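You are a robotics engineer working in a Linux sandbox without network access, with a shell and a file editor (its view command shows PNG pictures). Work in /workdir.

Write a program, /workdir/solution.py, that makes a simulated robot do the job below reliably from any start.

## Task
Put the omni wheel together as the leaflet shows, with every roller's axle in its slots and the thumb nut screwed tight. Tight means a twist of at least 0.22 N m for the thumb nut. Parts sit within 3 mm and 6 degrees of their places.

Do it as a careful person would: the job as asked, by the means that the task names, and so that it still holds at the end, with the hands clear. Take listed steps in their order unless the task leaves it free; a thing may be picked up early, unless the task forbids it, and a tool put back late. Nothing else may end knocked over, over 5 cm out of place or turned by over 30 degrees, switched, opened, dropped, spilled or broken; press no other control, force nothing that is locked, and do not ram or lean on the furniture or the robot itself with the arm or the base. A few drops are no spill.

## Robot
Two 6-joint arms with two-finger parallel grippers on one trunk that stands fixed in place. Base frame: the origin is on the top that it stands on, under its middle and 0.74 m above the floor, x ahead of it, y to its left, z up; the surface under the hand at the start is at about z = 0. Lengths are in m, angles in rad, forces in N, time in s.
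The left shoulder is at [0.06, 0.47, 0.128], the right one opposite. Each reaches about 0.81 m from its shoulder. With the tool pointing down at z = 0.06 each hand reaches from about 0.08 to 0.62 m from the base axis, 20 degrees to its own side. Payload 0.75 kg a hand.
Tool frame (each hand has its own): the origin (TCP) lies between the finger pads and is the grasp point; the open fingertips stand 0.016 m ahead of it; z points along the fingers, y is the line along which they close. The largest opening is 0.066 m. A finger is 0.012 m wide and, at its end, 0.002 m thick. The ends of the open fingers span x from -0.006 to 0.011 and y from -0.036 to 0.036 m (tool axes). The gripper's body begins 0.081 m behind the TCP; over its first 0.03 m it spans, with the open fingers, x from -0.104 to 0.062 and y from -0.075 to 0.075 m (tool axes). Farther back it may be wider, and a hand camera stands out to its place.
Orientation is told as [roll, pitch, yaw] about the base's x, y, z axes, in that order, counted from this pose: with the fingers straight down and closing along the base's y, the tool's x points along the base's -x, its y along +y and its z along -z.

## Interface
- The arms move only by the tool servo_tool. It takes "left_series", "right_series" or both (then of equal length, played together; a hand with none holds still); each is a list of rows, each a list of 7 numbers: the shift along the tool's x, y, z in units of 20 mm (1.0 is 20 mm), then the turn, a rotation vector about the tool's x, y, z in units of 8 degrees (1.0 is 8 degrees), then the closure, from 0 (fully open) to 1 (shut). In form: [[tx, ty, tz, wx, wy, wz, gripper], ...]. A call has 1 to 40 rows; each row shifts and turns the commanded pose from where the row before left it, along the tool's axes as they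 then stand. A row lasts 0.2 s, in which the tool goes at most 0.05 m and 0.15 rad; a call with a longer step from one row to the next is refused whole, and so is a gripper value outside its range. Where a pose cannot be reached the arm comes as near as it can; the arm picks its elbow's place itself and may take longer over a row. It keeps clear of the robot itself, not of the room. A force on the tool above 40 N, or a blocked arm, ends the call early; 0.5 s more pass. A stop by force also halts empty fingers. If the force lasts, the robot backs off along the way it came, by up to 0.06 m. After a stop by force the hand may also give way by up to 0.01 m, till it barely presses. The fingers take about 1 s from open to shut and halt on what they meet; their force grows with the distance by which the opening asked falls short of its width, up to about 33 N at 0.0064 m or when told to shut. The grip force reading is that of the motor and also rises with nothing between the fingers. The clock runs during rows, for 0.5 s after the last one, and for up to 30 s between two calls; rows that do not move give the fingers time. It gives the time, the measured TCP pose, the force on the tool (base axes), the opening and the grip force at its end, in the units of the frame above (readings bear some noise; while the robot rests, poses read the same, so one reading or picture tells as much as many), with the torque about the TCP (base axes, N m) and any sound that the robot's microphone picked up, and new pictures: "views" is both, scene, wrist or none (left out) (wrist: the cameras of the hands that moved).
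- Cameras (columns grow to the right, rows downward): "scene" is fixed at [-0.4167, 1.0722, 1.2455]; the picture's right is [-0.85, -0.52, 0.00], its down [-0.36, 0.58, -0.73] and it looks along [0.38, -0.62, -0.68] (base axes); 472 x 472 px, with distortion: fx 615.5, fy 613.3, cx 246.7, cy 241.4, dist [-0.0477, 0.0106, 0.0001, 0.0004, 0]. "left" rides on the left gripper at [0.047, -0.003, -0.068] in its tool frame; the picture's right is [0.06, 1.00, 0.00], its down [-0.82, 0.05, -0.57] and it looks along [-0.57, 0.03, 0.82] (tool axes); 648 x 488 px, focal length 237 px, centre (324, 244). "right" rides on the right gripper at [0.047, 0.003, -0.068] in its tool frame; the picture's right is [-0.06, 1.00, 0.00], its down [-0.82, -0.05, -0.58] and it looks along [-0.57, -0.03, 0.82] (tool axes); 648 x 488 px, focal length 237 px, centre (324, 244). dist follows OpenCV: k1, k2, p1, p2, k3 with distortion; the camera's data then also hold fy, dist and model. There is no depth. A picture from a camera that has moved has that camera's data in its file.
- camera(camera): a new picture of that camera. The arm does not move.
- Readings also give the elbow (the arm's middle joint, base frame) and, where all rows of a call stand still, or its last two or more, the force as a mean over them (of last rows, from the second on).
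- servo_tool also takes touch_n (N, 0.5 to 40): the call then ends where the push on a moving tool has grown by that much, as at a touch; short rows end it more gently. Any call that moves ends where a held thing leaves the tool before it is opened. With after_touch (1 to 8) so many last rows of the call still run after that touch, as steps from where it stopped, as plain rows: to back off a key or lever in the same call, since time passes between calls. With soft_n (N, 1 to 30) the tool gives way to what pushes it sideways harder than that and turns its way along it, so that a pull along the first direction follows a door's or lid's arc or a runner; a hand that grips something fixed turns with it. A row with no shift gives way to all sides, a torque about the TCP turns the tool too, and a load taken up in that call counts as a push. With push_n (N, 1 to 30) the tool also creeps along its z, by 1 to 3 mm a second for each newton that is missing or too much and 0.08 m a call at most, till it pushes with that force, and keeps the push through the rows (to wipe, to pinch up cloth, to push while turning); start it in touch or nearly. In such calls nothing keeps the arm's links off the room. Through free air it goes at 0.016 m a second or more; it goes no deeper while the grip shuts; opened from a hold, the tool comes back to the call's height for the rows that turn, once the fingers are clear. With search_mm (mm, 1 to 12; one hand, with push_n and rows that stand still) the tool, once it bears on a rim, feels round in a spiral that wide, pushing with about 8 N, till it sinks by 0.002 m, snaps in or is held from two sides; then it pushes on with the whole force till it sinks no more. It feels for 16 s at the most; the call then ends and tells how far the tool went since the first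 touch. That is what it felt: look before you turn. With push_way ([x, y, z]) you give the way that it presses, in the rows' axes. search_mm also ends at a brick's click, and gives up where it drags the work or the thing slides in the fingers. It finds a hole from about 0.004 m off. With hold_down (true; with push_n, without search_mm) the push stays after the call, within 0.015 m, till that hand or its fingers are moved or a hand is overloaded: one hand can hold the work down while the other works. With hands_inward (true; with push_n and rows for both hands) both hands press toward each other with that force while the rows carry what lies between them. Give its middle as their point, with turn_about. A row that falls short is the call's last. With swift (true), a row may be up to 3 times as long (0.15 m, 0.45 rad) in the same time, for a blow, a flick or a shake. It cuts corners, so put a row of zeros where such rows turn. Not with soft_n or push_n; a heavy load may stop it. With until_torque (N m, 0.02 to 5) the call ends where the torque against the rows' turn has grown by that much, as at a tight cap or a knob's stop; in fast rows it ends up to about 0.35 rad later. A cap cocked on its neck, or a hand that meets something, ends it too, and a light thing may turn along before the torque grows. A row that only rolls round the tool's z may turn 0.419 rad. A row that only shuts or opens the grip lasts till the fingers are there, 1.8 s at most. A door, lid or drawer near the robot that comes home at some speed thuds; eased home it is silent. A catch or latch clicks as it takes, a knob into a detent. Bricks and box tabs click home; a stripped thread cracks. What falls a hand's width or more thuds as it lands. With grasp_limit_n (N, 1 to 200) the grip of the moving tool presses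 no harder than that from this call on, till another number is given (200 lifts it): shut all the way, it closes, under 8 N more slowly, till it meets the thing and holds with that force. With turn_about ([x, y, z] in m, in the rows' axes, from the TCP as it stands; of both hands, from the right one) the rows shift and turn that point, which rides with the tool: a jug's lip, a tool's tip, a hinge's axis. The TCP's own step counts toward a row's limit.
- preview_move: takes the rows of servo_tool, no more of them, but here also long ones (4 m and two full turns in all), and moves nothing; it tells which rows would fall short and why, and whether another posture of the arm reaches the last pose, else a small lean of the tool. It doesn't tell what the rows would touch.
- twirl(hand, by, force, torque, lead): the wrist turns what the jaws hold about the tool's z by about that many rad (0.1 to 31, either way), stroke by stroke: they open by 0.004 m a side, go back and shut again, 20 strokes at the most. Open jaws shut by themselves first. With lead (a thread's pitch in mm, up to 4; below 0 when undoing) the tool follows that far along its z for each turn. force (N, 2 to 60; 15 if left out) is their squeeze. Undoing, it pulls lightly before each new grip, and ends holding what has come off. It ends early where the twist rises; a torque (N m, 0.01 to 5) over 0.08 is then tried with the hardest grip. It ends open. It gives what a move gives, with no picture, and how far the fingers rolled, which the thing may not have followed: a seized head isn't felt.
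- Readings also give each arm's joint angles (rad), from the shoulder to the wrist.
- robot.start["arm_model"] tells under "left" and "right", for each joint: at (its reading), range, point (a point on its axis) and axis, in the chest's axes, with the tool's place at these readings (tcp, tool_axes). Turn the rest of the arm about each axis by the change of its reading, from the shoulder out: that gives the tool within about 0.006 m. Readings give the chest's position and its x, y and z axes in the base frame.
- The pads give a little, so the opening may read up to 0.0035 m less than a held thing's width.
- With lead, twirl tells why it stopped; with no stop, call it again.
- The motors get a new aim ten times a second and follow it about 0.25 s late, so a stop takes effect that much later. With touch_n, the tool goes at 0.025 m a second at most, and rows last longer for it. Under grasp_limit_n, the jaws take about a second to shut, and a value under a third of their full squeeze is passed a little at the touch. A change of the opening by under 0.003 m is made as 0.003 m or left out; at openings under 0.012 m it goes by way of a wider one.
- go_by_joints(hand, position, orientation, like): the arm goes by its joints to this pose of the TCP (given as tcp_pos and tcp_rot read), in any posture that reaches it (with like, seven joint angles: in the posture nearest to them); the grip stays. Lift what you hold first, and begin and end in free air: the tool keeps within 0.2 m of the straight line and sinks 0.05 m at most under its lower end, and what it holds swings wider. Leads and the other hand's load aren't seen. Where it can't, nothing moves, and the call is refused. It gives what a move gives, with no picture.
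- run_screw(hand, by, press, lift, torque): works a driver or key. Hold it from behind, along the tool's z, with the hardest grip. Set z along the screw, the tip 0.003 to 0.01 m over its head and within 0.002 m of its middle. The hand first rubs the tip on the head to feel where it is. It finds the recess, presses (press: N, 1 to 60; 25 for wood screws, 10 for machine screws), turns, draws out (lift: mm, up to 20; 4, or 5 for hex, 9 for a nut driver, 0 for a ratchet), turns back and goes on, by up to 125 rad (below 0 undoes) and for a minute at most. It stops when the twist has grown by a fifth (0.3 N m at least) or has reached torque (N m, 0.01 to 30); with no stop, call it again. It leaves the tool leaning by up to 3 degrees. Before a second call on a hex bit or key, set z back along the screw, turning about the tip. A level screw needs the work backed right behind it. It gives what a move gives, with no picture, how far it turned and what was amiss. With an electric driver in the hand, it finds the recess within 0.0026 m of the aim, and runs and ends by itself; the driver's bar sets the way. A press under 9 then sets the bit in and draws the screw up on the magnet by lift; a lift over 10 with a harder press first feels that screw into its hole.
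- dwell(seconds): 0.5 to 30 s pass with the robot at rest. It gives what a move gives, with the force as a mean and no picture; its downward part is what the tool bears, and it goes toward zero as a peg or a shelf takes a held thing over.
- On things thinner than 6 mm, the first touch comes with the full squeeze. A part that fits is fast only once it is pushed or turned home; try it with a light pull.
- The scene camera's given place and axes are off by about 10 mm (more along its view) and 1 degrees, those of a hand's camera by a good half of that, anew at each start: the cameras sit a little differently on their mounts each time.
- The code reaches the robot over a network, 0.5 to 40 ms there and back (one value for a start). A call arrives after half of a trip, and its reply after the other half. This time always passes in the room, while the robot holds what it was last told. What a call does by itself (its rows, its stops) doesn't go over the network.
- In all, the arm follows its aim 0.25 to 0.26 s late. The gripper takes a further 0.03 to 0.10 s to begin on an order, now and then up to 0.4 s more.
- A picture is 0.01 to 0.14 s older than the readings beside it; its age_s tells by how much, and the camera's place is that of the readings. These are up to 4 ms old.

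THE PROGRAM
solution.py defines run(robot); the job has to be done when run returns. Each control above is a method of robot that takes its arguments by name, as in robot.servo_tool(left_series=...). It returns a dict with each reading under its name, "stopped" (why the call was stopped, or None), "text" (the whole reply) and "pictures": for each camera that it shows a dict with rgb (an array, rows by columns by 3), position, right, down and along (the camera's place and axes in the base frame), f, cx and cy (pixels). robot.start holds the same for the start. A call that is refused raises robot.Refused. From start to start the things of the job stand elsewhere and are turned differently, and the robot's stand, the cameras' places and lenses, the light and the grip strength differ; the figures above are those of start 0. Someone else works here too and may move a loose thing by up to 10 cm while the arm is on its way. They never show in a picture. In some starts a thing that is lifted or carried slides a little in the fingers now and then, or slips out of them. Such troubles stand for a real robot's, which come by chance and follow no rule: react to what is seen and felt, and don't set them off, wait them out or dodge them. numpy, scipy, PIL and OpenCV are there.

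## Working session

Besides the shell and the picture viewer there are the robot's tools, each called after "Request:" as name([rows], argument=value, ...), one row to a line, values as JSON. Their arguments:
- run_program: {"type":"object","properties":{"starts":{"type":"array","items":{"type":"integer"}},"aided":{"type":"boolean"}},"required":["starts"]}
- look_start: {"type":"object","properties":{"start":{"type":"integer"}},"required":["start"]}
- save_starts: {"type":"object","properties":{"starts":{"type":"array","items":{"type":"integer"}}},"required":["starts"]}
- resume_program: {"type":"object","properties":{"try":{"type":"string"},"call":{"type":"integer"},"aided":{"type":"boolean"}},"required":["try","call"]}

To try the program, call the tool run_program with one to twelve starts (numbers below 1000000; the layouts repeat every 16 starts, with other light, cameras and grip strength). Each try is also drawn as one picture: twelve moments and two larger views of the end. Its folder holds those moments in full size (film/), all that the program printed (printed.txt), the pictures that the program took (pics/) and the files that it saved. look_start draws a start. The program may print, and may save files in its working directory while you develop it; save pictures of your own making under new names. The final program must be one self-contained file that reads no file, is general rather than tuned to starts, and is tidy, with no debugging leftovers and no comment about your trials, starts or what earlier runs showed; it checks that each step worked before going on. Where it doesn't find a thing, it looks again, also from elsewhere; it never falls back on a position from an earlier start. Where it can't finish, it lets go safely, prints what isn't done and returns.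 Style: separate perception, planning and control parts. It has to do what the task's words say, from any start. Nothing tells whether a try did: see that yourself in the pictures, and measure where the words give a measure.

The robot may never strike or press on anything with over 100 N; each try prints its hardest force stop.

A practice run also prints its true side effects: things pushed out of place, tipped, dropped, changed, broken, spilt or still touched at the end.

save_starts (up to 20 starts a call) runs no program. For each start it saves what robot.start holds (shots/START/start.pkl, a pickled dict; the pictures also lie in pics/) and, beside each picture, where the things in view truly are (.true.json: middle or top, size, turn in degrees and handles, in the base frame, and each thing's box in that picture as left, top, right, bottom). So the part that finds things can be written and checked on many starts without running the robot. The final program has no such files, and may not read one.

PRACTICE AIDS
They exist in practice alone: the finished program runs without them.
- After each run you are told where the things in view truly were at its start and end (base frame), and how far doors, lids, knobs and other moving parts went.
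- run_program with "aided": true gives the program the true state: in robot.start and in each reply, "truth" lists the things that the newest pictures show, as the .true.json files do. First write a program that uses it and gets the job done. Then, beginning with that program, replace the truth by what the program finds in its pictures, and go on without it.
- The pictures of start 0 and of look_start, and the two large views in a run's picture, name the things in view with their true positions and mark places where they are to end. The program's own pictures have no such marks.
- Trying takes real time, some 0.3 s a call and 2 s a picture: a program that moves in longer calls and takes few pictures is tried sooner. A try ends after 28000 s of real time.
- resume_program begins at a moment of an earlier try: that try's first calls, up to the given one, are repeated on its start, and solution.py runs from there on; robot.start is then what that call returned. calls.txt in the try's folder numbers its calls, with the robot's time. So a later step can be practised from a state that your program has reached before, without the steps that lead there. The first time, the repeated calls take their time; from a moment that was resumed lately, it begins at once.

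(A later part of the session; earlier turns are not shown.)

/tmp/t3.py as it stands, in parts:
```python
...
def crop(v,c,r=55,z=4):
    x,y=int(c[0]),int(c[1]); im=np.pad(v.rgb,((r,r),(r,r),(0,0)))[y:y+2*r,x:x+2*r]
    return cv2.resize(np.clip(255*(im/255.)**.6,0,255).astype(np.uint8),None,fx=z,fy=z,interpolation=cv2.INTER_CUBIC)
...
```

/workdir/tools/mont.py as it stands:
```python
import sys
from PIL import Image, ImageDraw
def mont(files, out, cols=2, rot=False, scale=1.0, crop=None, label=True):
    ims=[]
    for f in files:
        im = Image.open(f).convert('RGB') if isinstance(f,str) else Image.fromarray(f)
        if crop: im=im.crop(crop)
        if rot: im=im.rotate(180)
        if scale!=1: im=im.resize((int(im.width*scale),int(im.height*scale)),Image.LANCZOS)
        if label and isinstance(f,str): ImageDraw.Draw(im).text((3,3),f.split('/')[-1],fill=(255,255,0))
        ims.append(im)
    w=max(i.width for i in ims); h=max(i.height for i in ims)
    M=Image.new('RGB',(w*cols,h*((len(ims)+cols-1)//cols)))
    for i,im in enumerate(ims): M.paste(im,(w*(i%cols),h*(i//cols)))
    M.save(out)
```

Request:
run_program(starts=[520,521,522,523,524,525,526,527,528,529,530,531])

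```text
start 520: the program ran to its end; ended at 1035 s after 537 calls; force stops 0; side effects: none; picture: runs/038_start520/film.png
truly, at the start (base frame, m): wheel hub middle [0.343, -0.015, 0.042], turned -164.0 degrees; blue hub plate middle [0.245, 0.417, 0.021], turned -131.0 degrees; black hub plate middle [0.285, -0.371, 0.012], turned 134.0 degrees; roller middle [0.234, 0.251, 0.021], turned -29.0 degrees; roller middle [0.285, 0.223, 0.021], turned -29.0 degrees; roller middle [0.336, 0.195, 0.021], turned -29.0 degrees; roller middle [0.387, 0.166, 0.021], turned 151.0 degrees; roller middle [0.438, 0.138, 0.021], turned 151.0 degrees; roller middle [0.204, -0.189, 0.021], turned 10.0 degrees; roller middle [0.261, -0.178, 0.021], turned 10.0 degrees; roller middle [0.318, -0.168, 0.021], turned 10.0 degrees; roller middle [0.376, -0.158, 0.021], turned -170.0 degrees; roller middle [0.433, -0.147, 0.021], turned -170.0 degrees; thumb nut middle [0.102, -0.147, 0.007], turned -65.0 degrees; roller holder middle [0.336, 0.195, 0.011], turned -119.0 degrees; roller holder middle [0.318, -0.168, 0.011], turned -80.0 degrees
truly, at the end (base frame, m): wheel hub middle [0.342, -0.015, 0.042], turned -171.0 degrees; blue hub plate middle [0.34, -0.016, 0.039], turned 45.0 degrees; black hub plate middle [0.341, -0.017, 0.06], turned 81.0 degrees; roller middle [0.316, 0.03, 0.015], turned -62.0 degrees; roller middle [0.348, 0.036, 0.045], turned -99.0 degrees; roller middle [0.377, 0.022, 0.015], turned -134.0 degrees; roller middle [0.391, -0.007, 0.045], turned -171.0 degrees; roller middle [0.294, 0.008, 0.045], turned -26.0 degrees; roller middle [0.364, -0.061, 0.045], turned -62.0 degrees; roller middle [0.289, -0.024, 0.015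], turned 9.0 degrees; roller middle [0.387, -0.038, 0.015], turned -26.0 degrees; roller middle [0.333, -0.067, 0.015], turned 82.0 degrees; roller middle [0.304, -0.053, 0.045], turned 46.0 degrees; thumb nut middle [0.341, -0.015, 0.079], turned -117.0 degrees; roller holder middle [0.331, 0.198, 0.011], turned -119.0 degrees; roller holder middle [0.314, -0.17, 0.011], turned -80.0 degrees
Setback: the nut is not where it was
The wheel is assembled and its nut is tight.

start 521: the program ran to its end; ended at 965 s after 485 calls; force stops 0; side effects: none; picture: runs/038_start521/film.png
truly, at the start (base frame, m): wheel hub middle [0.181, 0.131, 0.042], turned 67.0 degrees; blue hub plate middle [0.331, 0.461, 0.021], turned 114.0 degrees; black hub plate middle [0.185, -0.24, 0.012], turned 32.0 degrees; roller middle [0.2, 0.27, 0.021], turned 0.0 degrees; roller middle [0.258, 0.27, 0.021], turned 0.0 degrees; roller middle [0.316, 0.271, 0.021], turned 0.0 degrees; roller middle [0.375, 0.271, 0.021], turned -180.0 degrees; roller middle [0.433, 0.272, 0.021], turned -180.0 degrees; roller middle [0.229, -0.037, 0.021], turned -11.0 degrees; roller middle [0.286, -0.048, 0.021], turned -11.0 degrees; roller middle [0.343, -0.058, 0.021], turned -11.0 degrees; roller middle [0.401, -0.069, 0.021], turned 169.0 degrees; roller middle [0.458, -0.08, 0.021], turned 169.0 degrees; thumb nut middle [0.366, 0.076, 0.007], turned 84.0 degrees; roller holder middle [0.344, -0.058, 0.011], turned -101.0 degrees; roller holder middle [0.317, 0.271, 0.011], turned -90.0 degrees
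truly, at the end (base frame, m): wheel hub middle [0.187, 0.127, 0.042], turned 57.0 degrees; blue hub plate middle [0.188, 0.128, 0.039], turned 57.0 degrees; black hub plate middle [0.187, 0.129, 0.06], turned -50.0 degrees; roller middle [0.236, 0.147, 0.045], turned -159.0 degrees; roller middle [0.221, 0.088, 0.045], turned -51.0 degrees; roller middle [0.156, 0.168, 0.015], turned -51.0 degrees; roller middle [0.216, 0.171, 0.015], turned -124.0 degrees; roller middle [0.138, 0.142, 0.045], turned -15.0 degrees; roller middle [0.185, 0.18, 0.045], turned -87.0 degrees; roller middle [0.19, 0.076, 0.015], turned 93.0 degrees; roller middle [0.139, 0.11, 0.015], turned 20.0 degrees; roller middle [0.16, 0.084, 0.045], turned -124.0 degrees; thumb nut middle [0.188, 0.128, 0.079], turned 136.0 degrees; roller holder middle [0.313, 0.272, 0.011], turned -90.0 degrees
The wheel is assembled and its nut is tight.

start 522: the program ran to its end; ended at 1011 s after 510 calls; force stops 0; side effects: none; picture: runs/038_start522/film.png
truly, at the start (base frame, m): wheel hub middle [0.368, -0.102, 0.042], turned 177.0 degrees; blue hub plate middle [0.268, 0.25, 0.021], turned -102.0 degrees; black hub plate middle [0.248, -0.425, 0.012], turned 21.0 degrees; roller middle [0.139, 0.055, 0.021], turned -4.0 degrees; roller middle [0.197, 0.051, 0.021], turned -4.0 degrees; roller middle [0.255, 0.048, 0.021], turned -4.0 degrees; roller middle [0.314, 0.044, 0.021], turned 176.0 degrees; roller middle [0.371, 0.04, 0.021], turned 176.0 degrees; roller middle [0.23, -0.27, 0.021], turned 6.0 degrees; roller middle [0.288, -0.264, 0.021], turned 6.0 degrees; roller middle [0.346, -0.257, 0.021], turned 6.0 degrees; roller middle [0.404, -0.25, 0.021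], turned -174.0 degrees; roller middle [0.462, -0.244, 0.021], turned -174.0 degrees; thumb nut middle [0.223, -0.081, 0.007], turned -149.0 degrees; roller holder middle [0.255, 0.048, 0.011], turned -94.0 degrees; roller holder middle [0.346, -0.257, 0.011], turned -84.0 degrees
truly, at the end (base frame, m): wheel hub middle [0.373, -0.095, 0.042], turned 163.0 degrees; blue hub plate middle [0.371, -0.094, 0.039], turned -124.0 degrees; black hub plate middle [0.372, -0.093, 0.06], turned -88.0 degrees; roller middle [0.421, -0.108, 0.045], turned -16.0 degrees; roller middle [0.322, -0.112, 0.045], turned 19.0 degrees; roller middle [0.339, -0.053, 0.045], turned -52.0 degrees; roller middle [0.4, -0.051, 0.045], turned -124.0 degrees; roller middle [0.342, -0.137, 0.015], turned 55.0 degrees; roller middle [0.37, -0.042, 0.015], turned -89.0 degrees; roller middle [0.321, -0.08, 0.015], turned -17.0 degrees; roller middle [0.403, -0.135, 0.015], turned -53.0 degrees; roller middle [0.373, -0.146, 0.045], turned 92.0 degrees; thumb nut middle [0.371, -0.094, 0.079], turned -139.0 degrees; roller holder middle [0.341, -0.259, 0.011], turned -83.0 degrees
The wheel is assembled and its nut is tight.

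start 523: the program ran to its end; ended at 1108 s after 572 calls; force stops 0; side effects: none; picture: runs/038_start523/film.png
truly, at the start (base frame, m): wheel hub middle [0.16, 0.025, 0.042], turned -74.0 degrees; blue hub plate middle [0.399, 0.337, 0.021], turned 133.0 degrees; black hub plate middle [0.25, -0.303, 0.012], turned -167.0 degrees; roller middle [0.198, 0.161, 0.021], turned 1.0 degrees; roller middle [0.256, 0.162, 0.021], turned 1.0 degrees; roller middle [0.314, 0.163, 0.021], turned 1.0 degrees; roller middle [0.372, 0.163, 0.021], turned -179.0 degrees; roller middle [0.43, 0.164, 0.021], turned -179.0 degrees; roller middle [0.223, -0.125, 0.021], turned -10.0 degrees; roller middle [0.28, -0.135, 0.021], turned -10.0 degrees; roller middle [0.337, -0.145, 0.021], turned -10.0 degrees; roller middle [0.395, -0.156, 0.021], turned 170.0 degrees; roller middle [0.452, -0.166, 0.021], turned 170.0 degrees; thumb nut middle [0.125, -0.134, 0.007], turned -148.0 degrees; roller holder middle [0.337, -0.145, 0.011], turned -100.0 degrees; roller holder middle [0.314, 0.163, 0.011], turned -89.0 degrees
truly, at the end (base frame, m): wheel hub middle [0.227, 0.006, 0.042], turned -65.0 degrees; blue hub plate middle [0.228, 0.005, 0.039], turned 81.0 degrees; black hub plate middle [0.229, 0.005, 0.06], turned -170.0 degrees; roller middle [0.265, 0.042, 0.045], turned -135.0 degrees; roller middle [0.204, 0.051, 0.045], turned -63.0 degrees; roller middle [0.182, 0.03, 0.015], turned -28.0 degrees; roller middle [0.279, 0.012, 0.015], turned -173.0 degrees; roller middle [0.22, -0.046, 0.045], turned 81.0 degrees; roller middle [0.177, -0.003, 0.045], turned 9.0 degrees; roller middle [0.251, -0.041, 0.015], turned 116.0 degrees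; roller middle [0.19, -0.031, 0.015], turned 44.0 degrees; roller middle [0.274, -0.019, 0.045], turned 153.0 degrees; thumb nut middle [0.228, 0.005, 0.079], turned -92.0 degrees; roller holder middle [0.312, 0.164, 0.011], turned -89.0 degrees; roller holder middle [0.336, -0.146, 0.011], turned -100.0 degrees
The wheel is assembled and its nut is tight.

start 524: the program ran to its end; ended at 947 s after 464 calls; force stops 0; side effects: none; picture: runs/038_start524/film.png
truly, at the start (base frame, m): wheel hub middle [0.191, -0.004, 0.042], turned 116.0 degrees; blue hub plate middle [0.454, 0.311, 0.021], turned 7.0 degrees; black hub plate middle [0.151, -0.301, 0.012], turned 91.0 degrees; roller middle [0.132, 0.163, 0.021], turned -7.0 degrees; roller middle [0.189, 0.156, 0.021], turned -7.0 degrees; roller middle [0.247, 0.149, 0.021], turned -7.0 degrees; roller middle [0.305, 0.142, 0.021], turned 173.0 degrees; roller middle [0.363, 0.136, 0.021], turned 173.0 degrees; roller middle [0.219, -0.164, 0.021], turned 4.0 degrees; roller middle [0.277, -0.16, 0.021], turned 4.0 degrees; roller middle [0.335, -0.156, 0.021], turned 4.0 degrees; roller middle [0.393, -0.152, 0.021], turned -176.0 degrees; roller middle [0.451, -0.148, 0.021], turned -176.0 degrees; thumb nut middle [0.431, -0.066, 0.007], turned 34.0 degrees; roller holder middle [0.335, -0.156, 0.011], turned -86.0 degrees; roller holder middle [0.247, 0.149, 0.011], turned -97.0 degrees
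truly, at the end (base frame, m): wheel hub middle [0.189, -0.003, 0.042], turned 108.0 degrees; blue hub plate middle [0.188, -0.002, 0.039], turned -35.0 degrees; black hub plate middle [0.187, -0.002, 0.06], turned 1.0 degrees; roller middle [0.23, 0.029, 0.015], turned -144.0 degrees; roller middle [0.24, -0.001, 0.045], turned 0.0 degrees; roller middle [0.172, 0.047, 0.015], turned -72.0 degrees; roller middle [0.204, 0.048, 0.045], turned -107.0 degrees; roller middle [0.146, 0.028, 0.045], turned -35.0 degrees; roller middle [0.206, -0.05, 0.045], turned -71.0 degrees; roller middle [0.231, -0.032, 0.015], turned 144.0 degrees; roller middle [0.137, -0.002, 0.015], turned 0.0 degrees; roller middle [0.173, -0.052, 0.015], turned 72.0 degrees; roller middle [0.147, -0.033, 0.045], turned -143.0 degrees; thumb nut middle [0.189, -0.002, 0.079], turned 58.0 degrees; roller holder middle [0.336, -0.156, 0.011], turned -86.0 degrees; roller holder middle [0.243, 0.153, 0.011], turned -97.0 degrees
The wheel is assembled and its nut is tight.

start 525: the program ran to its end; ended at 1000 s after 504 calls; force stops 0; side effects: none; picture: runs/038_start525/film.png
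truly, at the start (base frame, m): wheel hub middle [0.367, -0.017, 0.042], turned -91.0 degrees; blue hub plate middle [0.17, 0.268, 0.021], turned -45.0 degrees; black hub plate middle [0.208, -0.332, 0.012], turned 110.0 degrees; roller middle [0.139, 0.128, 0.021], turned -4.0 degrees; roller middle [0.197, 0.124, 0.021], turned -4.0 degrees; roller middle [0.255, 0.12, 0.021], turned -4.0 degrees; roller middle [0.314, 0.116, 0.021], turned 176.0 degrees; roller middle [0.372, 0.112, 0.021], turned 176.0 degrees; roller middle [0.155, -0.178, 0.021], turned -5.0 degrees; roller middle [0.213, -0.183, 0.021], turned -5.0 degrees; roller middle [0.271, -0.188, 0.021], turned -5.0 degrees; roller middle [0.329, -0.193, 0.021], turned 175.0 degrees; roller middle [0.387, -0.198, 0.021], turned 175.0 degrees; thumb nut middle [0.391, -0.334, 0.007], turned -5.0 degrees; roller holder middle [0.271, -0.188, 0.011], turned -95.0 degrees; roller holder middle [0.255, 0.12, 0.011], turned -94.0 degrees
truly, at the end (base frame, m): wheel hub middle [0.23, -0.004, 0.042], turned -102.0 degrees; blue hub plate middle [0.23, -0.006, 0.039], turned -174.0 degrees; black hub plate middle [0.229, -0.006, 0.06], turned 7.0 degrees; roller middle [0.185, 0.02, 0.045], turned -29.0 degrees; roller middle [0.282, 0.0, 0.045], turned 6.0 degrees; roller middle [0.268, 0.029, 0.015], turned -138.0 degrees; roller middle [0.209, 0.042, 0.015], turned -66.0 degrees; roller middle [0.24, 0.045, 0.045], turned -102.0 degrees; roller middle [0.219, -0.056, 0.015], turned 78.0 degrees; roller middle [0.275, -0.031, 0.015], turned -30.0 degrees; roller middle [0.178, -0.011, 0.015], turned 6.0 degrees; roller middle [0.252, -0.054, 0.045], turned 114.0 degrees; roller middle [0.191, -0.041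, 0.045], turned 42.0 degrees; thumb nut middle [0.23, -0.006, 0.079], turned 22.0 degrees; roller holder middle [0.271, -0.189, 0.011], turned -95.0 degrees; roller holder middle [0.255, 0.121, 0.011], turned -94.0 degrees
The wheel is assembled and its nut is tight.

start 526: the program ran to its end; ended at 1001 s after 515 calls; force stops 0; side effects: none; picture: runs/038_start526/film.png
truly, at the start (base frame, m): wheel hub middle [0.363, 0.005, 0.042], turned -58.0 degrees; blue hub plate middle [0.359, 0.327, 0.021], turned 0.0 degrees; black hub plate middle [0.222, -0.319, 0.012], turned 123.0 degrees; roller middle [0.164, 0.14, 0.021], turned 3.0 degrees; roller middle [0.222, 0.144, 0.021], turned 3.0 degrees; roller middle [0.28, 0.147, 0.021], turned 3.0 degrees; roller middle [0.339, 0.151, 0.021], turned -177.0 degrees; roller middle [0.397, 0.154, 0.021], turned -177.0 degrees; roller middle [0.202, -0.137, 0.021], turned -4.0 degrees; roller middle [0.26, -0.141, 0.021], turned -4.0 degrees; roller middle [0.318, -0.145, 0.021], turned -4.0 degrees; roller middle [0.377, -0.149, 0.021], turned 176.0 degrees; roller middle [0.435, -0.152, 0.021], turned 176.0 degrees; thumb nut middle [0.053, -0.088, 0.007], turned -124.0 degrees; roller holder middle [0.318, -0.145, 0.011], turned -94.0 degrees; roller holder middle [0.28, 0.147, 0.011], turned -87.0 degrees
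truly, at the end (base frame, m): wheel hub middle [0.236, 0.008, 0.042], turned -57.0 degrees; blue hub plate middle [0.237, 0.007, 0.039], turned -57.0 degrees; black hub plate middle [0.236, 0.006, 0.06], turned 50.0 degrees; roller middle [0.27, 0.047, 0.045], turned -129.0 degrees; roller middle [0.209, 0.051, 0.045], turned -57.0 degrees; roller middle [0.287, 0.02, 0.015], turned 14.0 degrees; roller middle [0.189, 0.026, 0.015], turned -21.0 degrees; roller middle [0.24, 0.059, 0.015], turned -93.0 degrees; roller middle [0.234, -0.045, 0.045], turned 87.0 degrees; roller middle [0.187, -0.006, 0.045], turned 15.0 degrees; roller middle [0.265, -0.037, 0.015], turned 123.0 degrees; roller middle [0.286, -0.012, 0.045], turned 158.0 degrees; thumb nut middle [0.237, 0.007, 0.079], turned 51.0 degrees; roller holder middle [0.279, 0.148, 0.011], turned -87.0 degrees; roller holder middle [0.316, -0.145, 0.011], turned -94.0 degrees
The wheel is assembled and its nut is tight.

start 527: the program ran to its end; ended at 980 s after 513 calls; force stops 0; side effects: none; picture: runs/038_start527/film.png
truly, at the start (base frame, m): wheel hub middle [0.34, -0.027, 0.042], turned -104.0 degrees; blue hub plate middle [0.252, 0.342, 0.021], turned 9.0 degrees; black hub plate middle [0.15, -0.295, 0.012], turned 87.0 degrees; roller middle [0.146, 0.146, 0.021], turned -5.0 degrees; roller middle [0.204, 0.141, 0.021], turned -5.0 degrees; roller middle [0.261, 0.136, 0.021], turned -5.0 degrees; roller middle [0.32, 0.131, 0.021], turned 175.0 degrees; roller middle [0.378, 0.126, 0.021], turned 175.0 degrees; roller middle [0.204, -0.161, 0.021], turned 1.0 degrees; roller middle [0.262, -0.16, 0.021], turned 1.0 degrees; roller middle [0.32, -0.159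, 0.021], turned 1.0 degrees; roller middle [0.379, -0.158, 0.021], turned -179.0 degrees; roller middle [0.437, -0.157, 0.021], turned -179.0 degrees; thumb nut middle [0.201, -0.042, 0.007], turned 20.0 degrees; roller holder middle [0.32, -0.159, 0.011], turned -89.0 degrees; roller holder middle [0.262, 0.136, 0.011], turned -95.0 degrees
truly, at the end (base frame, m): wheel hub middle [0.341, -0.021, 0.042], turned -111.0 degrees; blue hub plate middle [0.341, -0.023, 0.039], turned -112.0 degrees; black hub plate middle [0.342, -0.021, 0.06], turned -147.0 degrees; roller middle [0.36, 0.025, 0.045], turned 68.0 degrees; roller middle [0.301, 0.01, 0.045], turned -39.0 degrees; roller middle [0.393, -0.026, 0.045], turned 176.0 degrees; roller middle [0.322, -0.071, 0.015], turned 69.0 degrees; roller middle [0.297, -0.05, 0.045], turned 32.0 degrees; roller middle [0.289, -0.019, 0.015], turned -3.0 degrees; roller middle [0.381, -0.055, 0.015], turned 141.0 degrees; roller middle [0.354, -0.073, 0.045], turned 105.0 degrees; thumb nut middle [0.341, -0.022, 0.079], turned 179.0 degrees; roller holder middle [0.32, -0.159, 0.011], turned -89.0 degrees; roller holder middle [0.262, 0.136, 0.011], turned -95.0 degrees
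The wheel is assembled and its nut is tight.

start 528: the program ran to its end; ended at 988 s after 525 calls; force stops 0; side effects: none; picture: runs/038_start528/film.png
truly, at the start (base frame, m): wheel hub middle [0.317, -0.014, 0.042], turned -173.0 degrees; blue hub plate middle [0.287, 0.349, 0.021], turned 148.0 degrees; black hub plate middle [0.08, -0.213, 0.012], turned -62.0 degrees; roller middle [0.214, 0.187, 0.021], turned 4.0 degrees; roller middle [0.272, 0.191, 0.021], turned 4.0 degrees; roller middle [0.329, 0.194, 0.021], turned 4.0 degrees; roller middle [0.388, 0.198, 0.021], turned -176.0 degrees; roller middle [0.446, 0.202, 0.021], turned -176.0 degrees; roller middle [0.215, -0.169, 0.021], turned 2.0 degrees; roller middle [0.273, -0.166, 0.021], turned 2.0 degrees; roller middle [0.331, -0.164, 0.021], turned 2.0 degrees; roller middle [0.39, -0.162, 0.021], turned -178.0 degrees; roller middle [0.448, -0.16, 0.021], turned -178.0 degrees; thumb nut middle [0.32, -0.253, 0.007], turned -168.0 degrees; roller holder middle [0.33, 0.194, 0.011], turned -86.0 degrees; roller holder middle [0.331, -0.164, 0.011], turned -88.0 degrees
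truly, at the end (base frame, m): wheel hub middle [0.32, -0.006, 0.042], turned 174.0 degrees; blue hub plate middle [0.319, -0.006, 0.039], turned 174.0 degrees; black hub plate middle [0.317, -0.006, 0.06], turned -6.0 degrees; roller middle [0.339, 0.042, 0.045], turned 66.0 degrees; roller middle [0.28, 0.029, 0.045], turned -42.0 degrees; roller middle [0.37, -0.011, 0.045], turned 174.0 degrees; roller middle [0.297, -0.054, 0.015], turned 66.0 degrees; roller middle [0.267, 0.0, 0.015], turned -6.0 degrees; roller middle [0.357, -0.04, 0.015], turned -42.0 degrees; roller middle [0.329, -0.057, 0.045], turned 101.0 degrees; roller middle [0.274, -0.031, 0.045], turned -150.0 degrees; thumb nut middle [0.318, -0.006, 0.079], turned 175.0 degrees; roller holder middle [0.328, 0.195, 0.011], turned -86.0 degrees; roller holder middle [0.33, -0.165, 0.011], turned -88.0 degrees
The wheel is assembled and its nut is tight.

start 529: the program ran to its end; ended at 1061 s after 526 calls; force stops 0; side effects: none; picture: runs/038_start529/film.png
truly, at the start (base frame, m): wheel hub middle [0.32, 0.077, 0.042], turned 59.0 degrees; blue hub plate middle [0.337, 0.41, 0.021], turned 142.0 degrees; black hub plate middle [0.253, -0.268, 0.012], turned -87.0 degrees; roller middle [0.204, 0.243, 0.021], turned 3.0 degrees; roller middle [0.262, 0.245, 0.021], turned 3.0 degrees; roller middle [0.32, 0.248, 0.021], turned 3.0 degrees; roller middle [0.378, 0.251, 0.021], turned -177.0 degrees; roller middle [0.436, 0.254, 0.021], turned -177.0 degrees; roller middle [0.152, -0.1, 0.021], turned 2.0 degrees; roller middle [0.21, -0.098, 0.021], turned 2.0 degrees; roller middle [0.268, -0.096, 0.021], turned 2.0 degrees; roller middle [0.327, -0.094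, 0.021], turned -178.0 degrees; roller middle [0.385, -0.091, 0.021], turned -178.0 degrees; thumb nut middle [0.461, -0.178, 0.007], turned -178.0 degrees; roller holder middle [0.268, -0.096, 0.011], turned -88.0 degrees; wheel leaflet middle [0.607, 0.034, 0.133], turned -91.0 degrees
truly, at the end (base frame, m): wheel hub middle [0.324, 0.075, 0.042], turned 49.0 degrees; blue hub plate middle [0.325, 0.076, 0.039], turned 120.0 degrees; black hub plate middle [0.324, 0.077, 0.06], turned -60.0 degrees; roller middle [0.33, 0.127, 0.045], turned -96.0 degrees; roller middle [0.277, 0.097, 0.045], turned -24.0 degrees; roller middle [0.372, 0.055, 0.015], turned -24.0 degrees; roller middle [0.359, 0.115, 0.015], turned -132.0 degrees; roller middle [0.298, 0.121, 0.015], turned 120.0 degrees; roller middle [0.375, 0.086, 0.045], turned 12.0 degrees; roller middle [0.274, 0.065, 0.015], turned 13.0 degrees; roller middle [0.319, 0.024, 0.015], turned 85.0 degrees; roller middle [0.29, 0.037, 0.045], turned 48.0 degrees; roller middle [0.351, 0.031, 0.045], turned 120.0 degrees; thumb nut middle [0.325, 0.076, 0.079], turned 43.0 degrees; roller holder middle [0.319, 0.248, 0.011], turned -87.0 degrees; roller holder middle [0.269, -0.096, 0.011], turned -88.0 degrees
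The wheel is assembled and its nut is tight.

start 530: the program ran to its end; ended at 1362 s after 675 calls; force stops 0; side effects: none; picture: runs/038_start530/film.png
truly, at the start (base frame, m): wheel hub middle [0.289, 0.062, 0.042], turned 135.0 degrees; blue hub plate middle [0.313, 0.443, 0.021], turned -11.0 degrees; black hub plate middle [0.525, -0.273, 0.012], turned -2.0 degrees; roller middle [0.182, 0.255, 0.021], turned -3.0 degrees; roller middle [0.24, 0.252, 0.021], turned -3.0 degrees; roller middle [0.297, 0.249, 0.021], turned -3.0 degrees; roller middle [0.356, 0.245, 0.021], turned 177.0 degrees; roller middle [0.414, 0.242, 0.021], turned 177.0 degrees; roller middle [0.187, -0.119, 0.021], turned -5.0 degrees; roller middle [0.245, -0.124, 0.021], turned -5.0 degrees; roller middle [0.303, -0.129, 0.021], turned -5.0 degrees; roller middle [0.361, -0.134, 0.021], turned 175.0 degrees; roller middle [0.419, -0.14, 0.021], turned 175.0 degrees; thumb nut middle [0.499, -0.141, 0.007], turned 8.0 degrees; roller holder middle [0.298, 0.249, 0.011], turned -93.0 degrees; roller holder middle [0.303, -0.129, 0.011], turned -95.0 degrees
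truly, at the end (base frame, m): wheel hub middle [0.297, 0.056, 0.042], turned 121.0 degrees; blue hub plate middle [0.296, 0.057, 0.039], turned -94.0 degrees; black hub plate middle [0.296, 0.056, 0.06], turned 86.0 degrees; roller middle [0.344, 0.037, 0.015], turned 157.0 degrees; roller middle [0.3, 0.109, 0.045], turned -94.0 degrees; roller middle [0.347, 0.069, 0.045], turned -167.0 degrees; roller middle [0.27, 0.101, 0.015], turned -59.0 degrees; roller middle [0.331, 0.096, 0.015], turned -131.0 degrees; roller middle [0.263, 0.017, 0.045], turned 49.0 degrees; roller middle [0.249, 0.077, 0.045], turned -23.0 degrees; roller middle [0.246, 0.045, 0.015], turned 13.0 degrees; roller middle [0.292, 0.005, 0.015], turned 85.0 degrees; roller middle [0.323, 0.012, 0.045], turned 122.0 degrees; thumb nut middle [0.297, 0.057, 0.079], turned 103.0 degrees; roller holder middle [0.296, 0.25, 0.011], turned -94.0 degrees; roller holder middle [0.302, -0.13, 0.011], turned -95.0 degrees
Setback: the left arm was stopped: stopped in row 6 (left hand): the held thing left the tool; the commanded pose is now the measured one
Setback: the left arm was stopped: stopped in row 13 (left hand): the held thing left the tool; the commanded pose is now the measured one
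The wheel is assembled and its nut is tight.

start 531: the program ran to its end; ended at 1076 s after 554 calls; force stops 0; side effects: none; picture: runs/038_start531/film.png
truly, at the start (base frame, m): wheel hub middle [0.271, 0.03, 0.042], turned 69.0 degrees; blue hub plate middle [0.337, 0.447, 0.021], turned 51.0 degrees; black hub plate middle [0.141, -0.314, 0.012], turned -110.0 degrees; roller middle [0.149, 0.243, 0.021], turned 0.0 degrees; roller middle [0.207, 0.243, 0.021], turned 0.0 degrees; roller middle [0.265, 0.243, 0.021], turned 0.0 degrees; roller middle [0.324, 0.242, 0.021], turned 180.0 degrees; roller middle [0.382, 0.242, 0.021], turned 180.0 degrees; roller middle [0.123, -0.156, 0.021], turned 10.0 degrees; roller middle [0.18, -0.146, 0.021], turned 10.0 degrees; roller middle [0.237, -0.136, 0.021], turned 10.0 degrees; roller middle [0.295, -0.125, 0.021], turned -170.0 degrees; roller middle [0.352, -0.115, 0.021], turned -170.0 degrees; thumb nut middle [0.294, -0.347, 0.007], turned -62.0 degrees; roller holder middle [0.238, -0.135, 0.011], turned -80.0 degrees; wheel leaflet middle [0.564, -0.045, 0.133], turned -90.0 degrees
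truly, at the end (base frame, m): wheel hub middle [0.272, 0.033, 0.042], turned 59.0 degrees; blue hub plate middle [0.273, 0.034, 0.039], turned -12.0 degrees; black hub plate middle [0.272, 0.033, 0.06], turned 25.0 degrees; roller middle [0.324, 0.023, 0.015], turned 168.0 degrees; roller middle [0.32, 0.055, 0.045], turned 24.0 degrees; roller middle [0.267, 0.085, 0.045], turned -83.0 degrees; roller middle [0.238, 0.073, 0.015], turned -48.0 degrees; roller middle [0.299, 0.079, 0.015], turned -120.0 degrees; roller middle [0.225, 0.013, 0.015], turned 24.0 degrees; roller middle [0.278, -0.018, 0.015], turned 96.0 degrees; roller middle [0.222, 0.044, 0.045], turned -12.0 degrees; roller middle [0.247, -0.012, 0.045], turned 60.0 degrees; roller middle [0.308, -0.005, 0.045], turned 132.0 degrees; thumb nut middle [0.273, 0.034, 0.079], turned -66.0 degrees; roller holder middle [0.265, 0.244, 0.011], turned -91.0 degrees; roller holder middle [0.238, -0.136, 0.011], turned -80.0 degrees
Setback: the nut is not where it was
The wheel is assembled and its nut is tight.
```

```bash
cd /workdir; ls runs/038_start530 ; python3 - <<'EOF'
import glob,sys
sys.path.insert(0,'/workdir/tools')
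from mont import mont
from PIL import Image,ImageDraw
import numpy as np
ims=[]
for k in range(520,532):
    f=sorted(glob.glob(f'/workdir/runs/038_start{k}/pics/*.png'),key=lambda f:int(f.split('/')[-1].split('_')[0]))[-1]
    im=Image.open(f).convert('RGB').crop((144,40,504,360)); ImageDraw.Draw(im).text((3,3),f'{k} '+f.split('/')[-1],fill=(255,255,0)); ims.append(np.array(im))
mont(ims,'/workdir/view/a.png',cols=4)
EOF
cmp solution.py runs/038_start530/solution.py && echo same
```

```text
calls.txt
film
film.png
pics
printed.txt
solution.py
same
```

View /workdir/view/a.png

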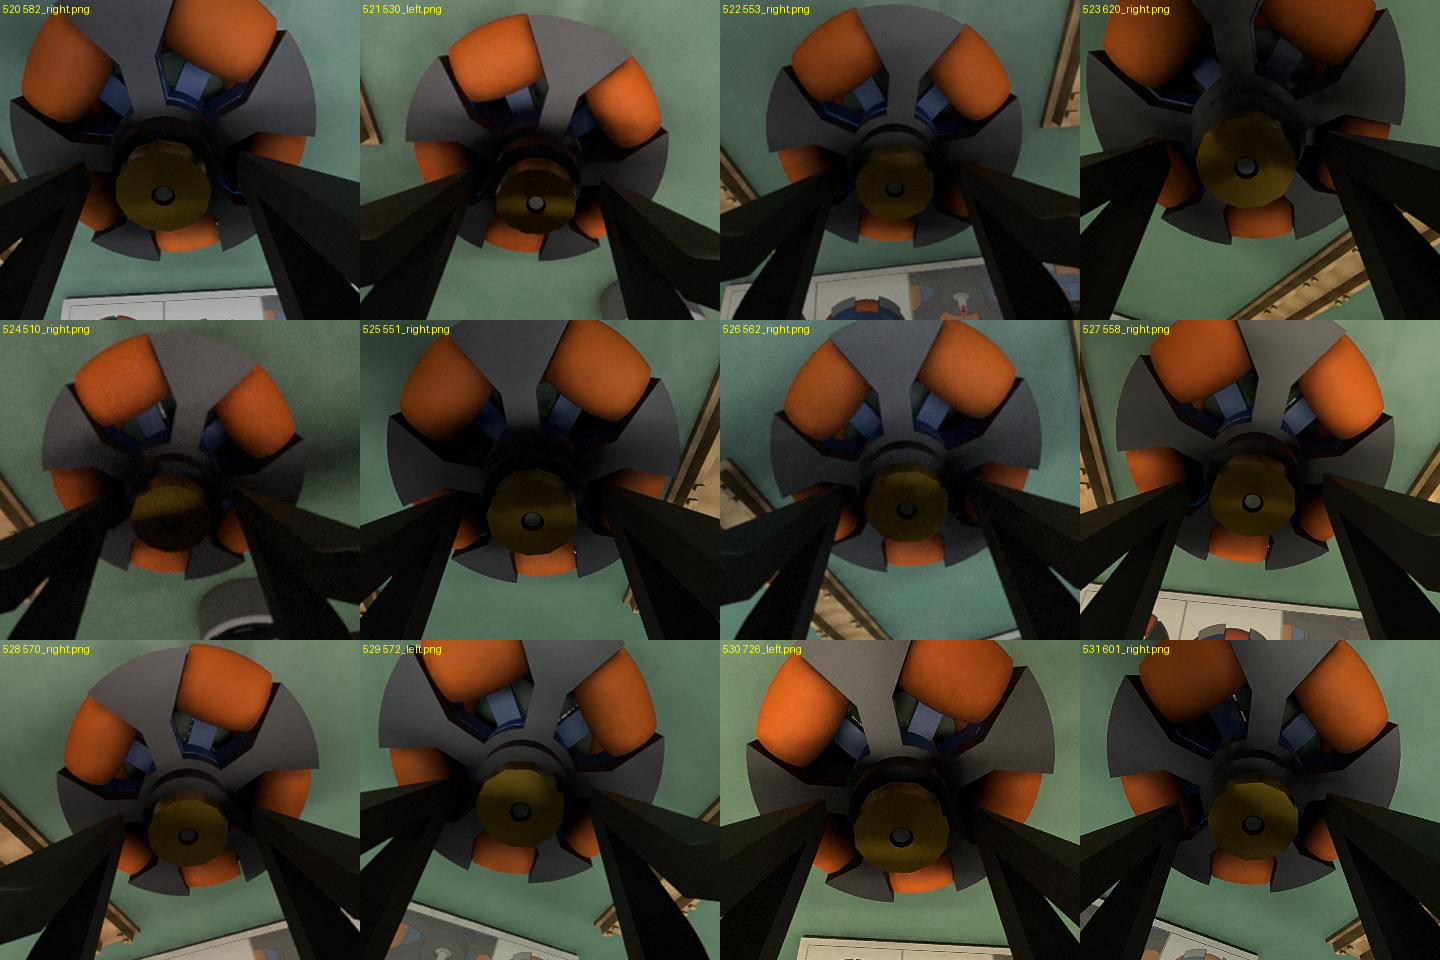

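View /workdir/runs/038_start530/film.png

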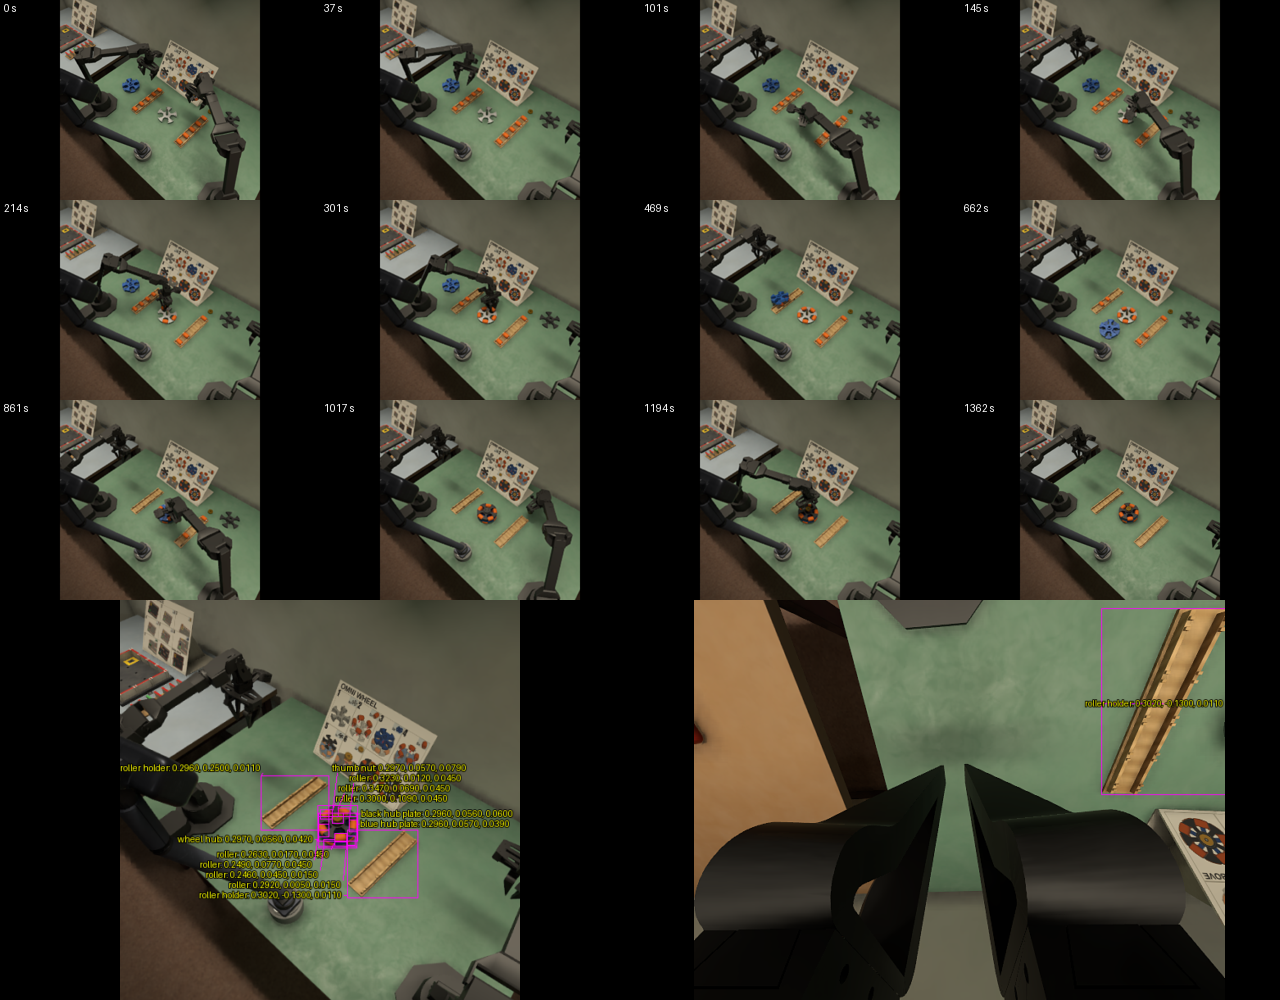

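```bash
cd /workdir; python3 - <<'EOF'
import glob,sys
sys.path.insert(0,'/workdir/tools')
from mont import mont
from PIL import Image,ImageDraw
import numpy as np
ims=[]
for k in range(520,532):
    f=sorted(glob.glob(f'/workdir/runs/038_start{k}/film/*.png'))[-1]
    im=Image.open(f).convert('RGB'); s=im.width/472
    im=im.crop((int(110*s),int(130*s),int(440*s),int(410*s))).resize((380,322),Image.LANCZOS); ImageDraw.Draw(im).text((3,3),f'{k} '+f.split('/')[-1],fill=(255,255,0)); ims.append(np.array(im))
mont(ims,'/workdir/view/a.png',cols=4)
EOF
cat runs/038_start530/printed.txt; awk 'NR>=125 && NR<=300' runs/038_start530/calls.txt | grep -v "s servo_tool$" | head -40; ls runs/038_start530/pics/*.png | xargs -n1 basename | tr '\n' ' ' | cut -c300-1300
```

```text
Setback: the left arm was stopped: stopped in row 6 (left hand): the held thing left the tool; the commanded pose is now the measured one
Setback: the left arm was stopped: stopped in row 13 (left hand): the held thing left the tool; the commanded pose is now the measured one
The wheel is assembled and its nut is tight.
134 270.4 s go_by_joints
159 319.3 s go_by_joints
166 338.6 s go_by_joints
167 339.3 s go_by_joints
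169 341.1 s go_by_joints
171 343.6 s go_by_joints
174 351.3 s go_by_joints
177 356.2 s go_by_joints
180 361.9 s go_by_joints
184 368.6 s go_by_joints
187 374.6 s go_by_joints
190 379.5 s go_by_joints
193 385.2 s go_by_joints
196 400.4 s go_by_joints
203 417.3 s go_by_joints
204 418.0 s go_by_joints
206 419.8 s go_by_joints
208 422.2 s go_by_joints
211 430.6 s go_by_joints
214 435.5 s go_by_joints
217 441.3 s go_by_joints
221 447.5 s go_by_joints
224 453.4 s go_by_joints
227 458.4 s go_by_joints
230 464.1 s go_by_joints
234 482.4 s go_by_joints
237 488.0 s go_by_joints
240 494.3 s go_by_joints
243 499.6 s go_by_joints
247 507.9 s go_by_joints
250 513.4 s go_by_joints
253 519.5 s go_by_joints
256 524.8 s go_by_joints
259 562.1 s go_by_joints
262 570.1 s go_by_joints
275 599.3 s go_by_joints
277 602.8 s go_by_joints
279 604.8 s go_by_joints
282 611.5 s go_by_joints
285 616.4 s go_by_joints
 137_left.png 140_left.png 146_left.png 148_left.png 161_left.png 164_left.png 171_left.png 173_left.png 189_left.png 192_left.png 205_left.png 209_left.png 212_left.png 215_left.png 219_right.png 223_right.png 226_right.png 229_right.png 233_left.png 246_left.png 249_left.png 252_left.png 256_left.png 260_right.png 263_right.png 266_right.png 269_right.png 274_right.png 277_right.png 281_right.png 284_right.png 288_left.png 291_left.png 295_left.png 298_left.png 302_left.png 305_left.png 310_left.png 316_left.png 323_left.png 326_left.png 329_left.png 333_left.png 337_right.png 340_right.png 343_right.png 346_right.png 350_left.png 355_left.png 357_left.png 374_left.png 378_left.png 381_left.png 389_left.png 391_left.png 406_left.png 410_left.png 415_left.png 417_left.png 427_left.png 433_right.png 439_right.png 441_right.png 456_right.png 459_right.png 464_right.png 466_right.png 485_right.png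 488_right.png 496_right.png 498_right.png 511_right.png 515_right.png 522_right.png 524_righ
```

View /workdir/view/a.png

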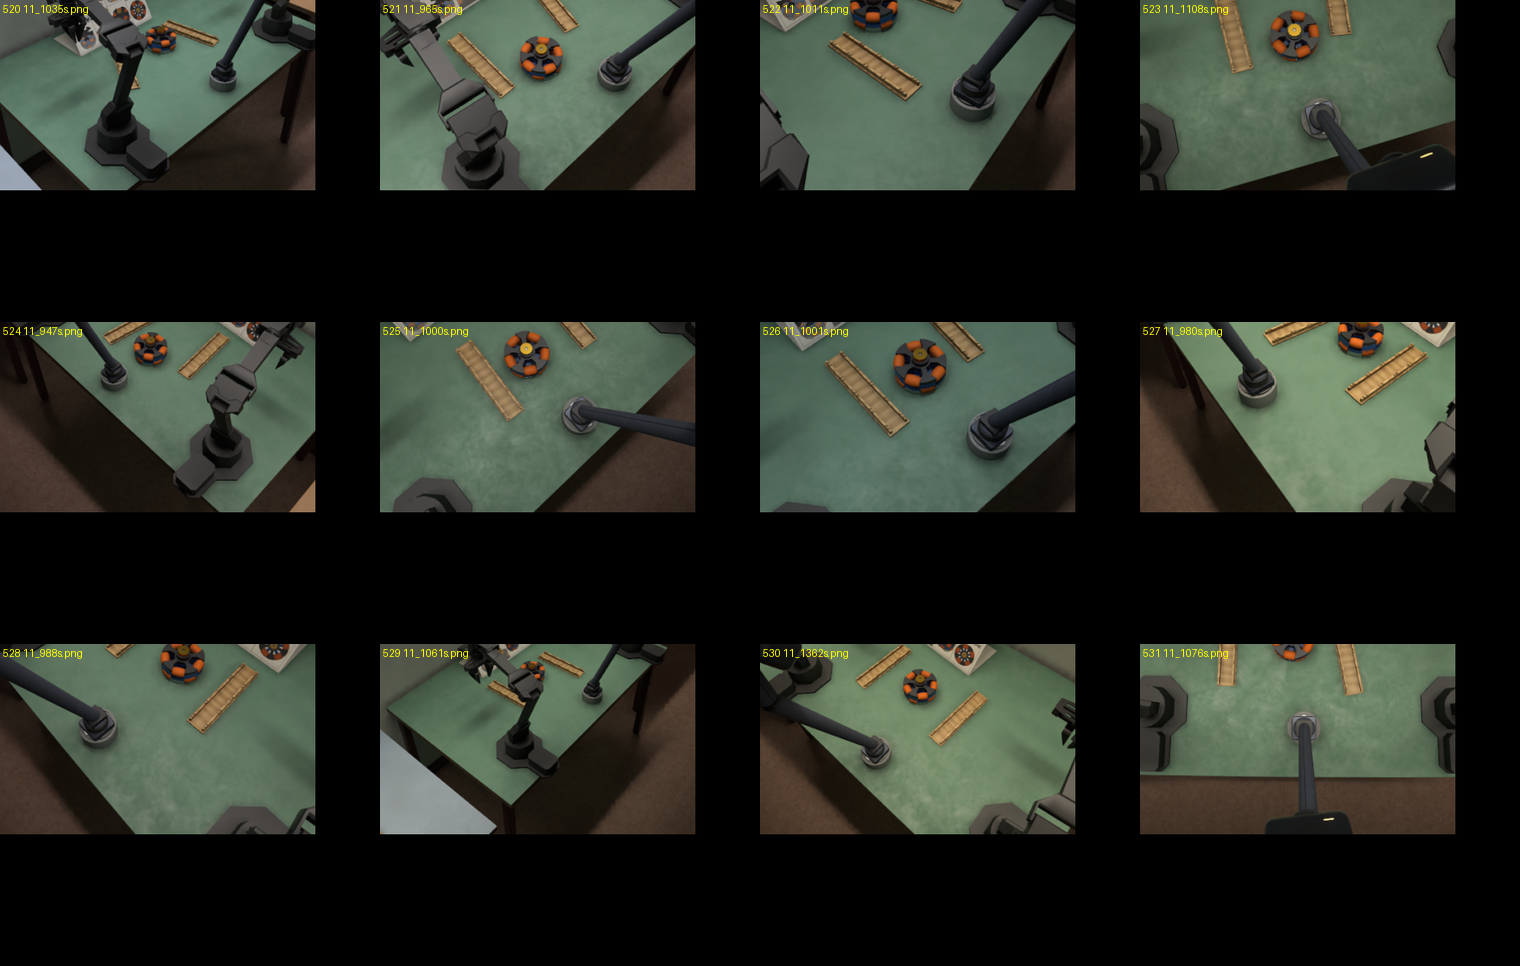

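```bash
cd /workdir; python3 - <<'EOF'
import glob,sys
sys.path.insert(0,'/workdir/tools')
from mont import mont
from PIL import Image,ImageDraw
import numpy as np
ims=[]
fs=[sorted(glob.glob(f'/workdir/runs/038_start{k}/film/*.png'))[-1] for k in range(520,532)]+[f'/workdir/runs/038_start530/pics/{n}_left.png' for n in (205,209,233,256)]
for f in fs:
    im=Image.open(f).convert('RGB')
    if 'film' in f: w=im.width; im=im.crop((int(.1*w),int(.08*w),int(.9*w),int(.72*w)))
    im=im.resize((400,320),Image.LANCZOS); ImageDraw.Draw(im).text((3,3),f.split('/')[3][-3:]+' '+f.split('/')[-1],fill=(255,255,0)); ims.append(np.array(im))
mont(ims,'/workdir/view/a.png',cols=4)
EOF
```

```text
(no output)
```

View /workdir/view/a.png

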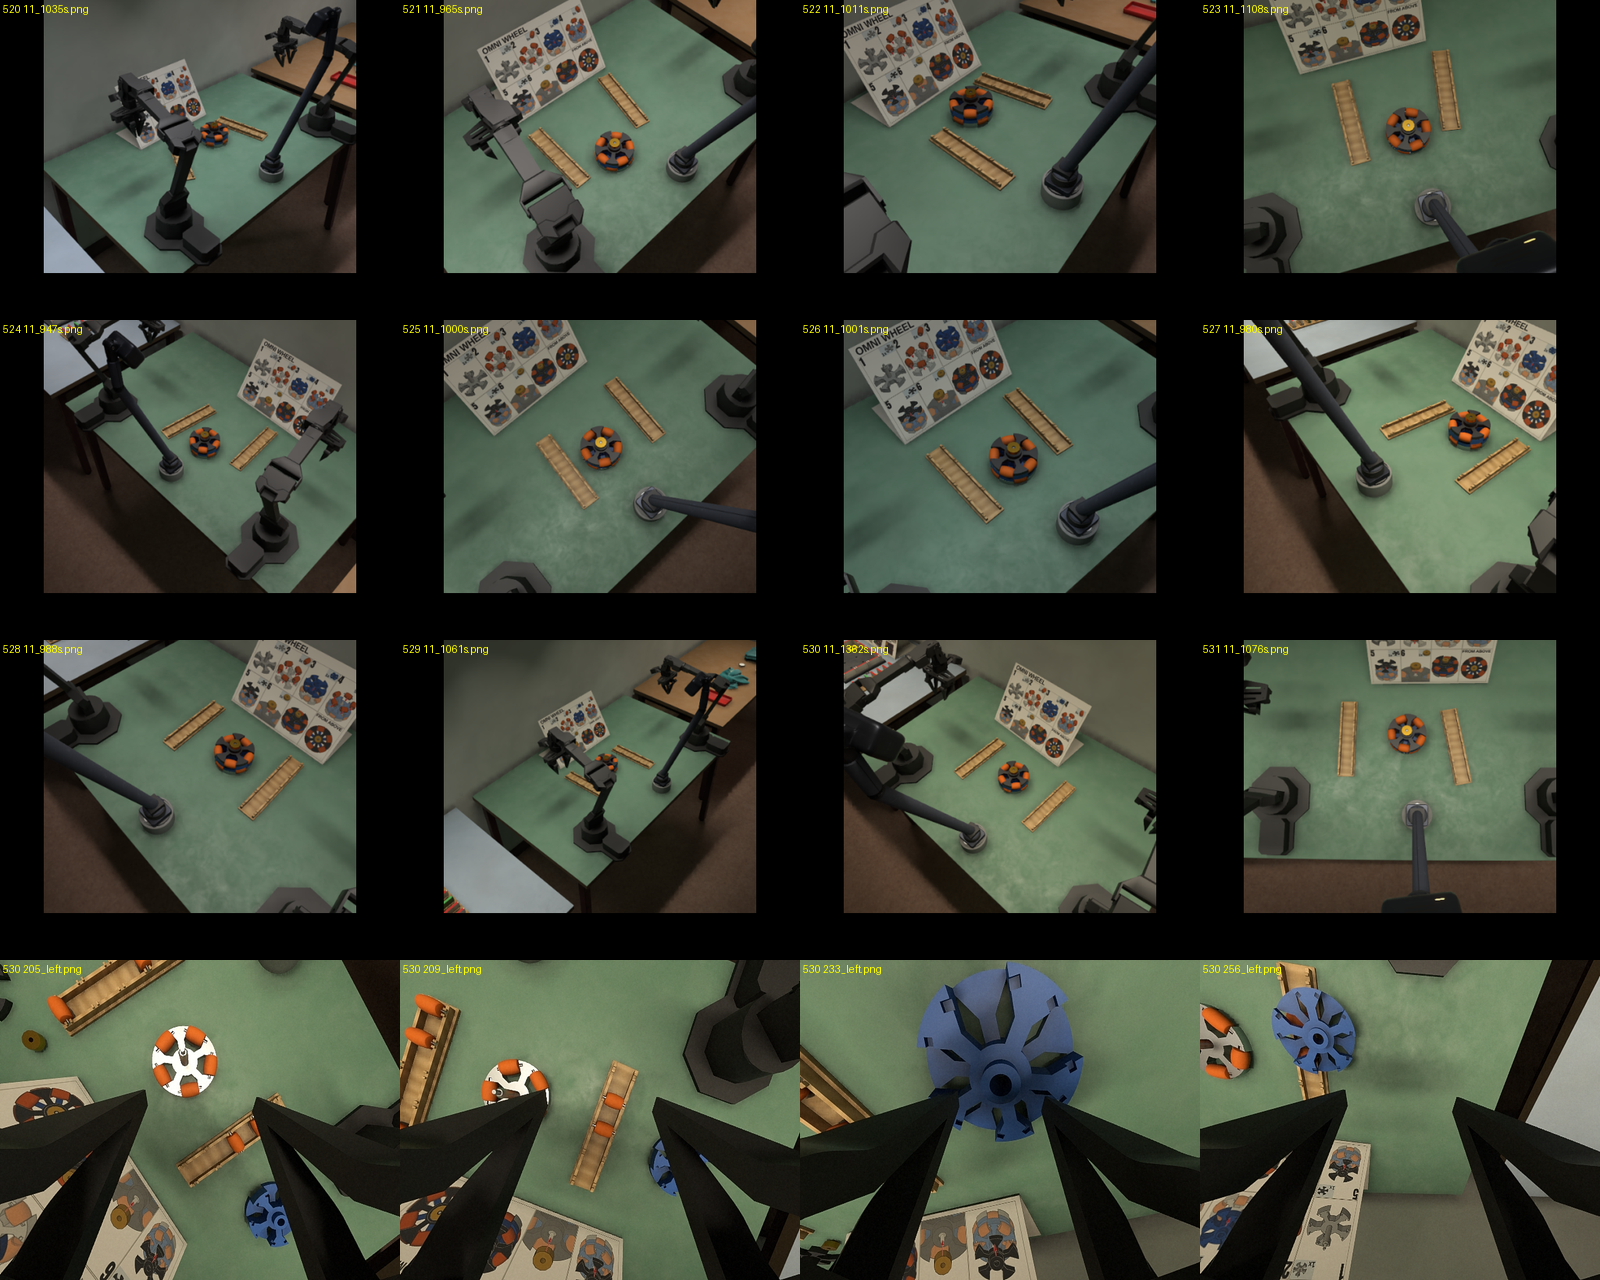

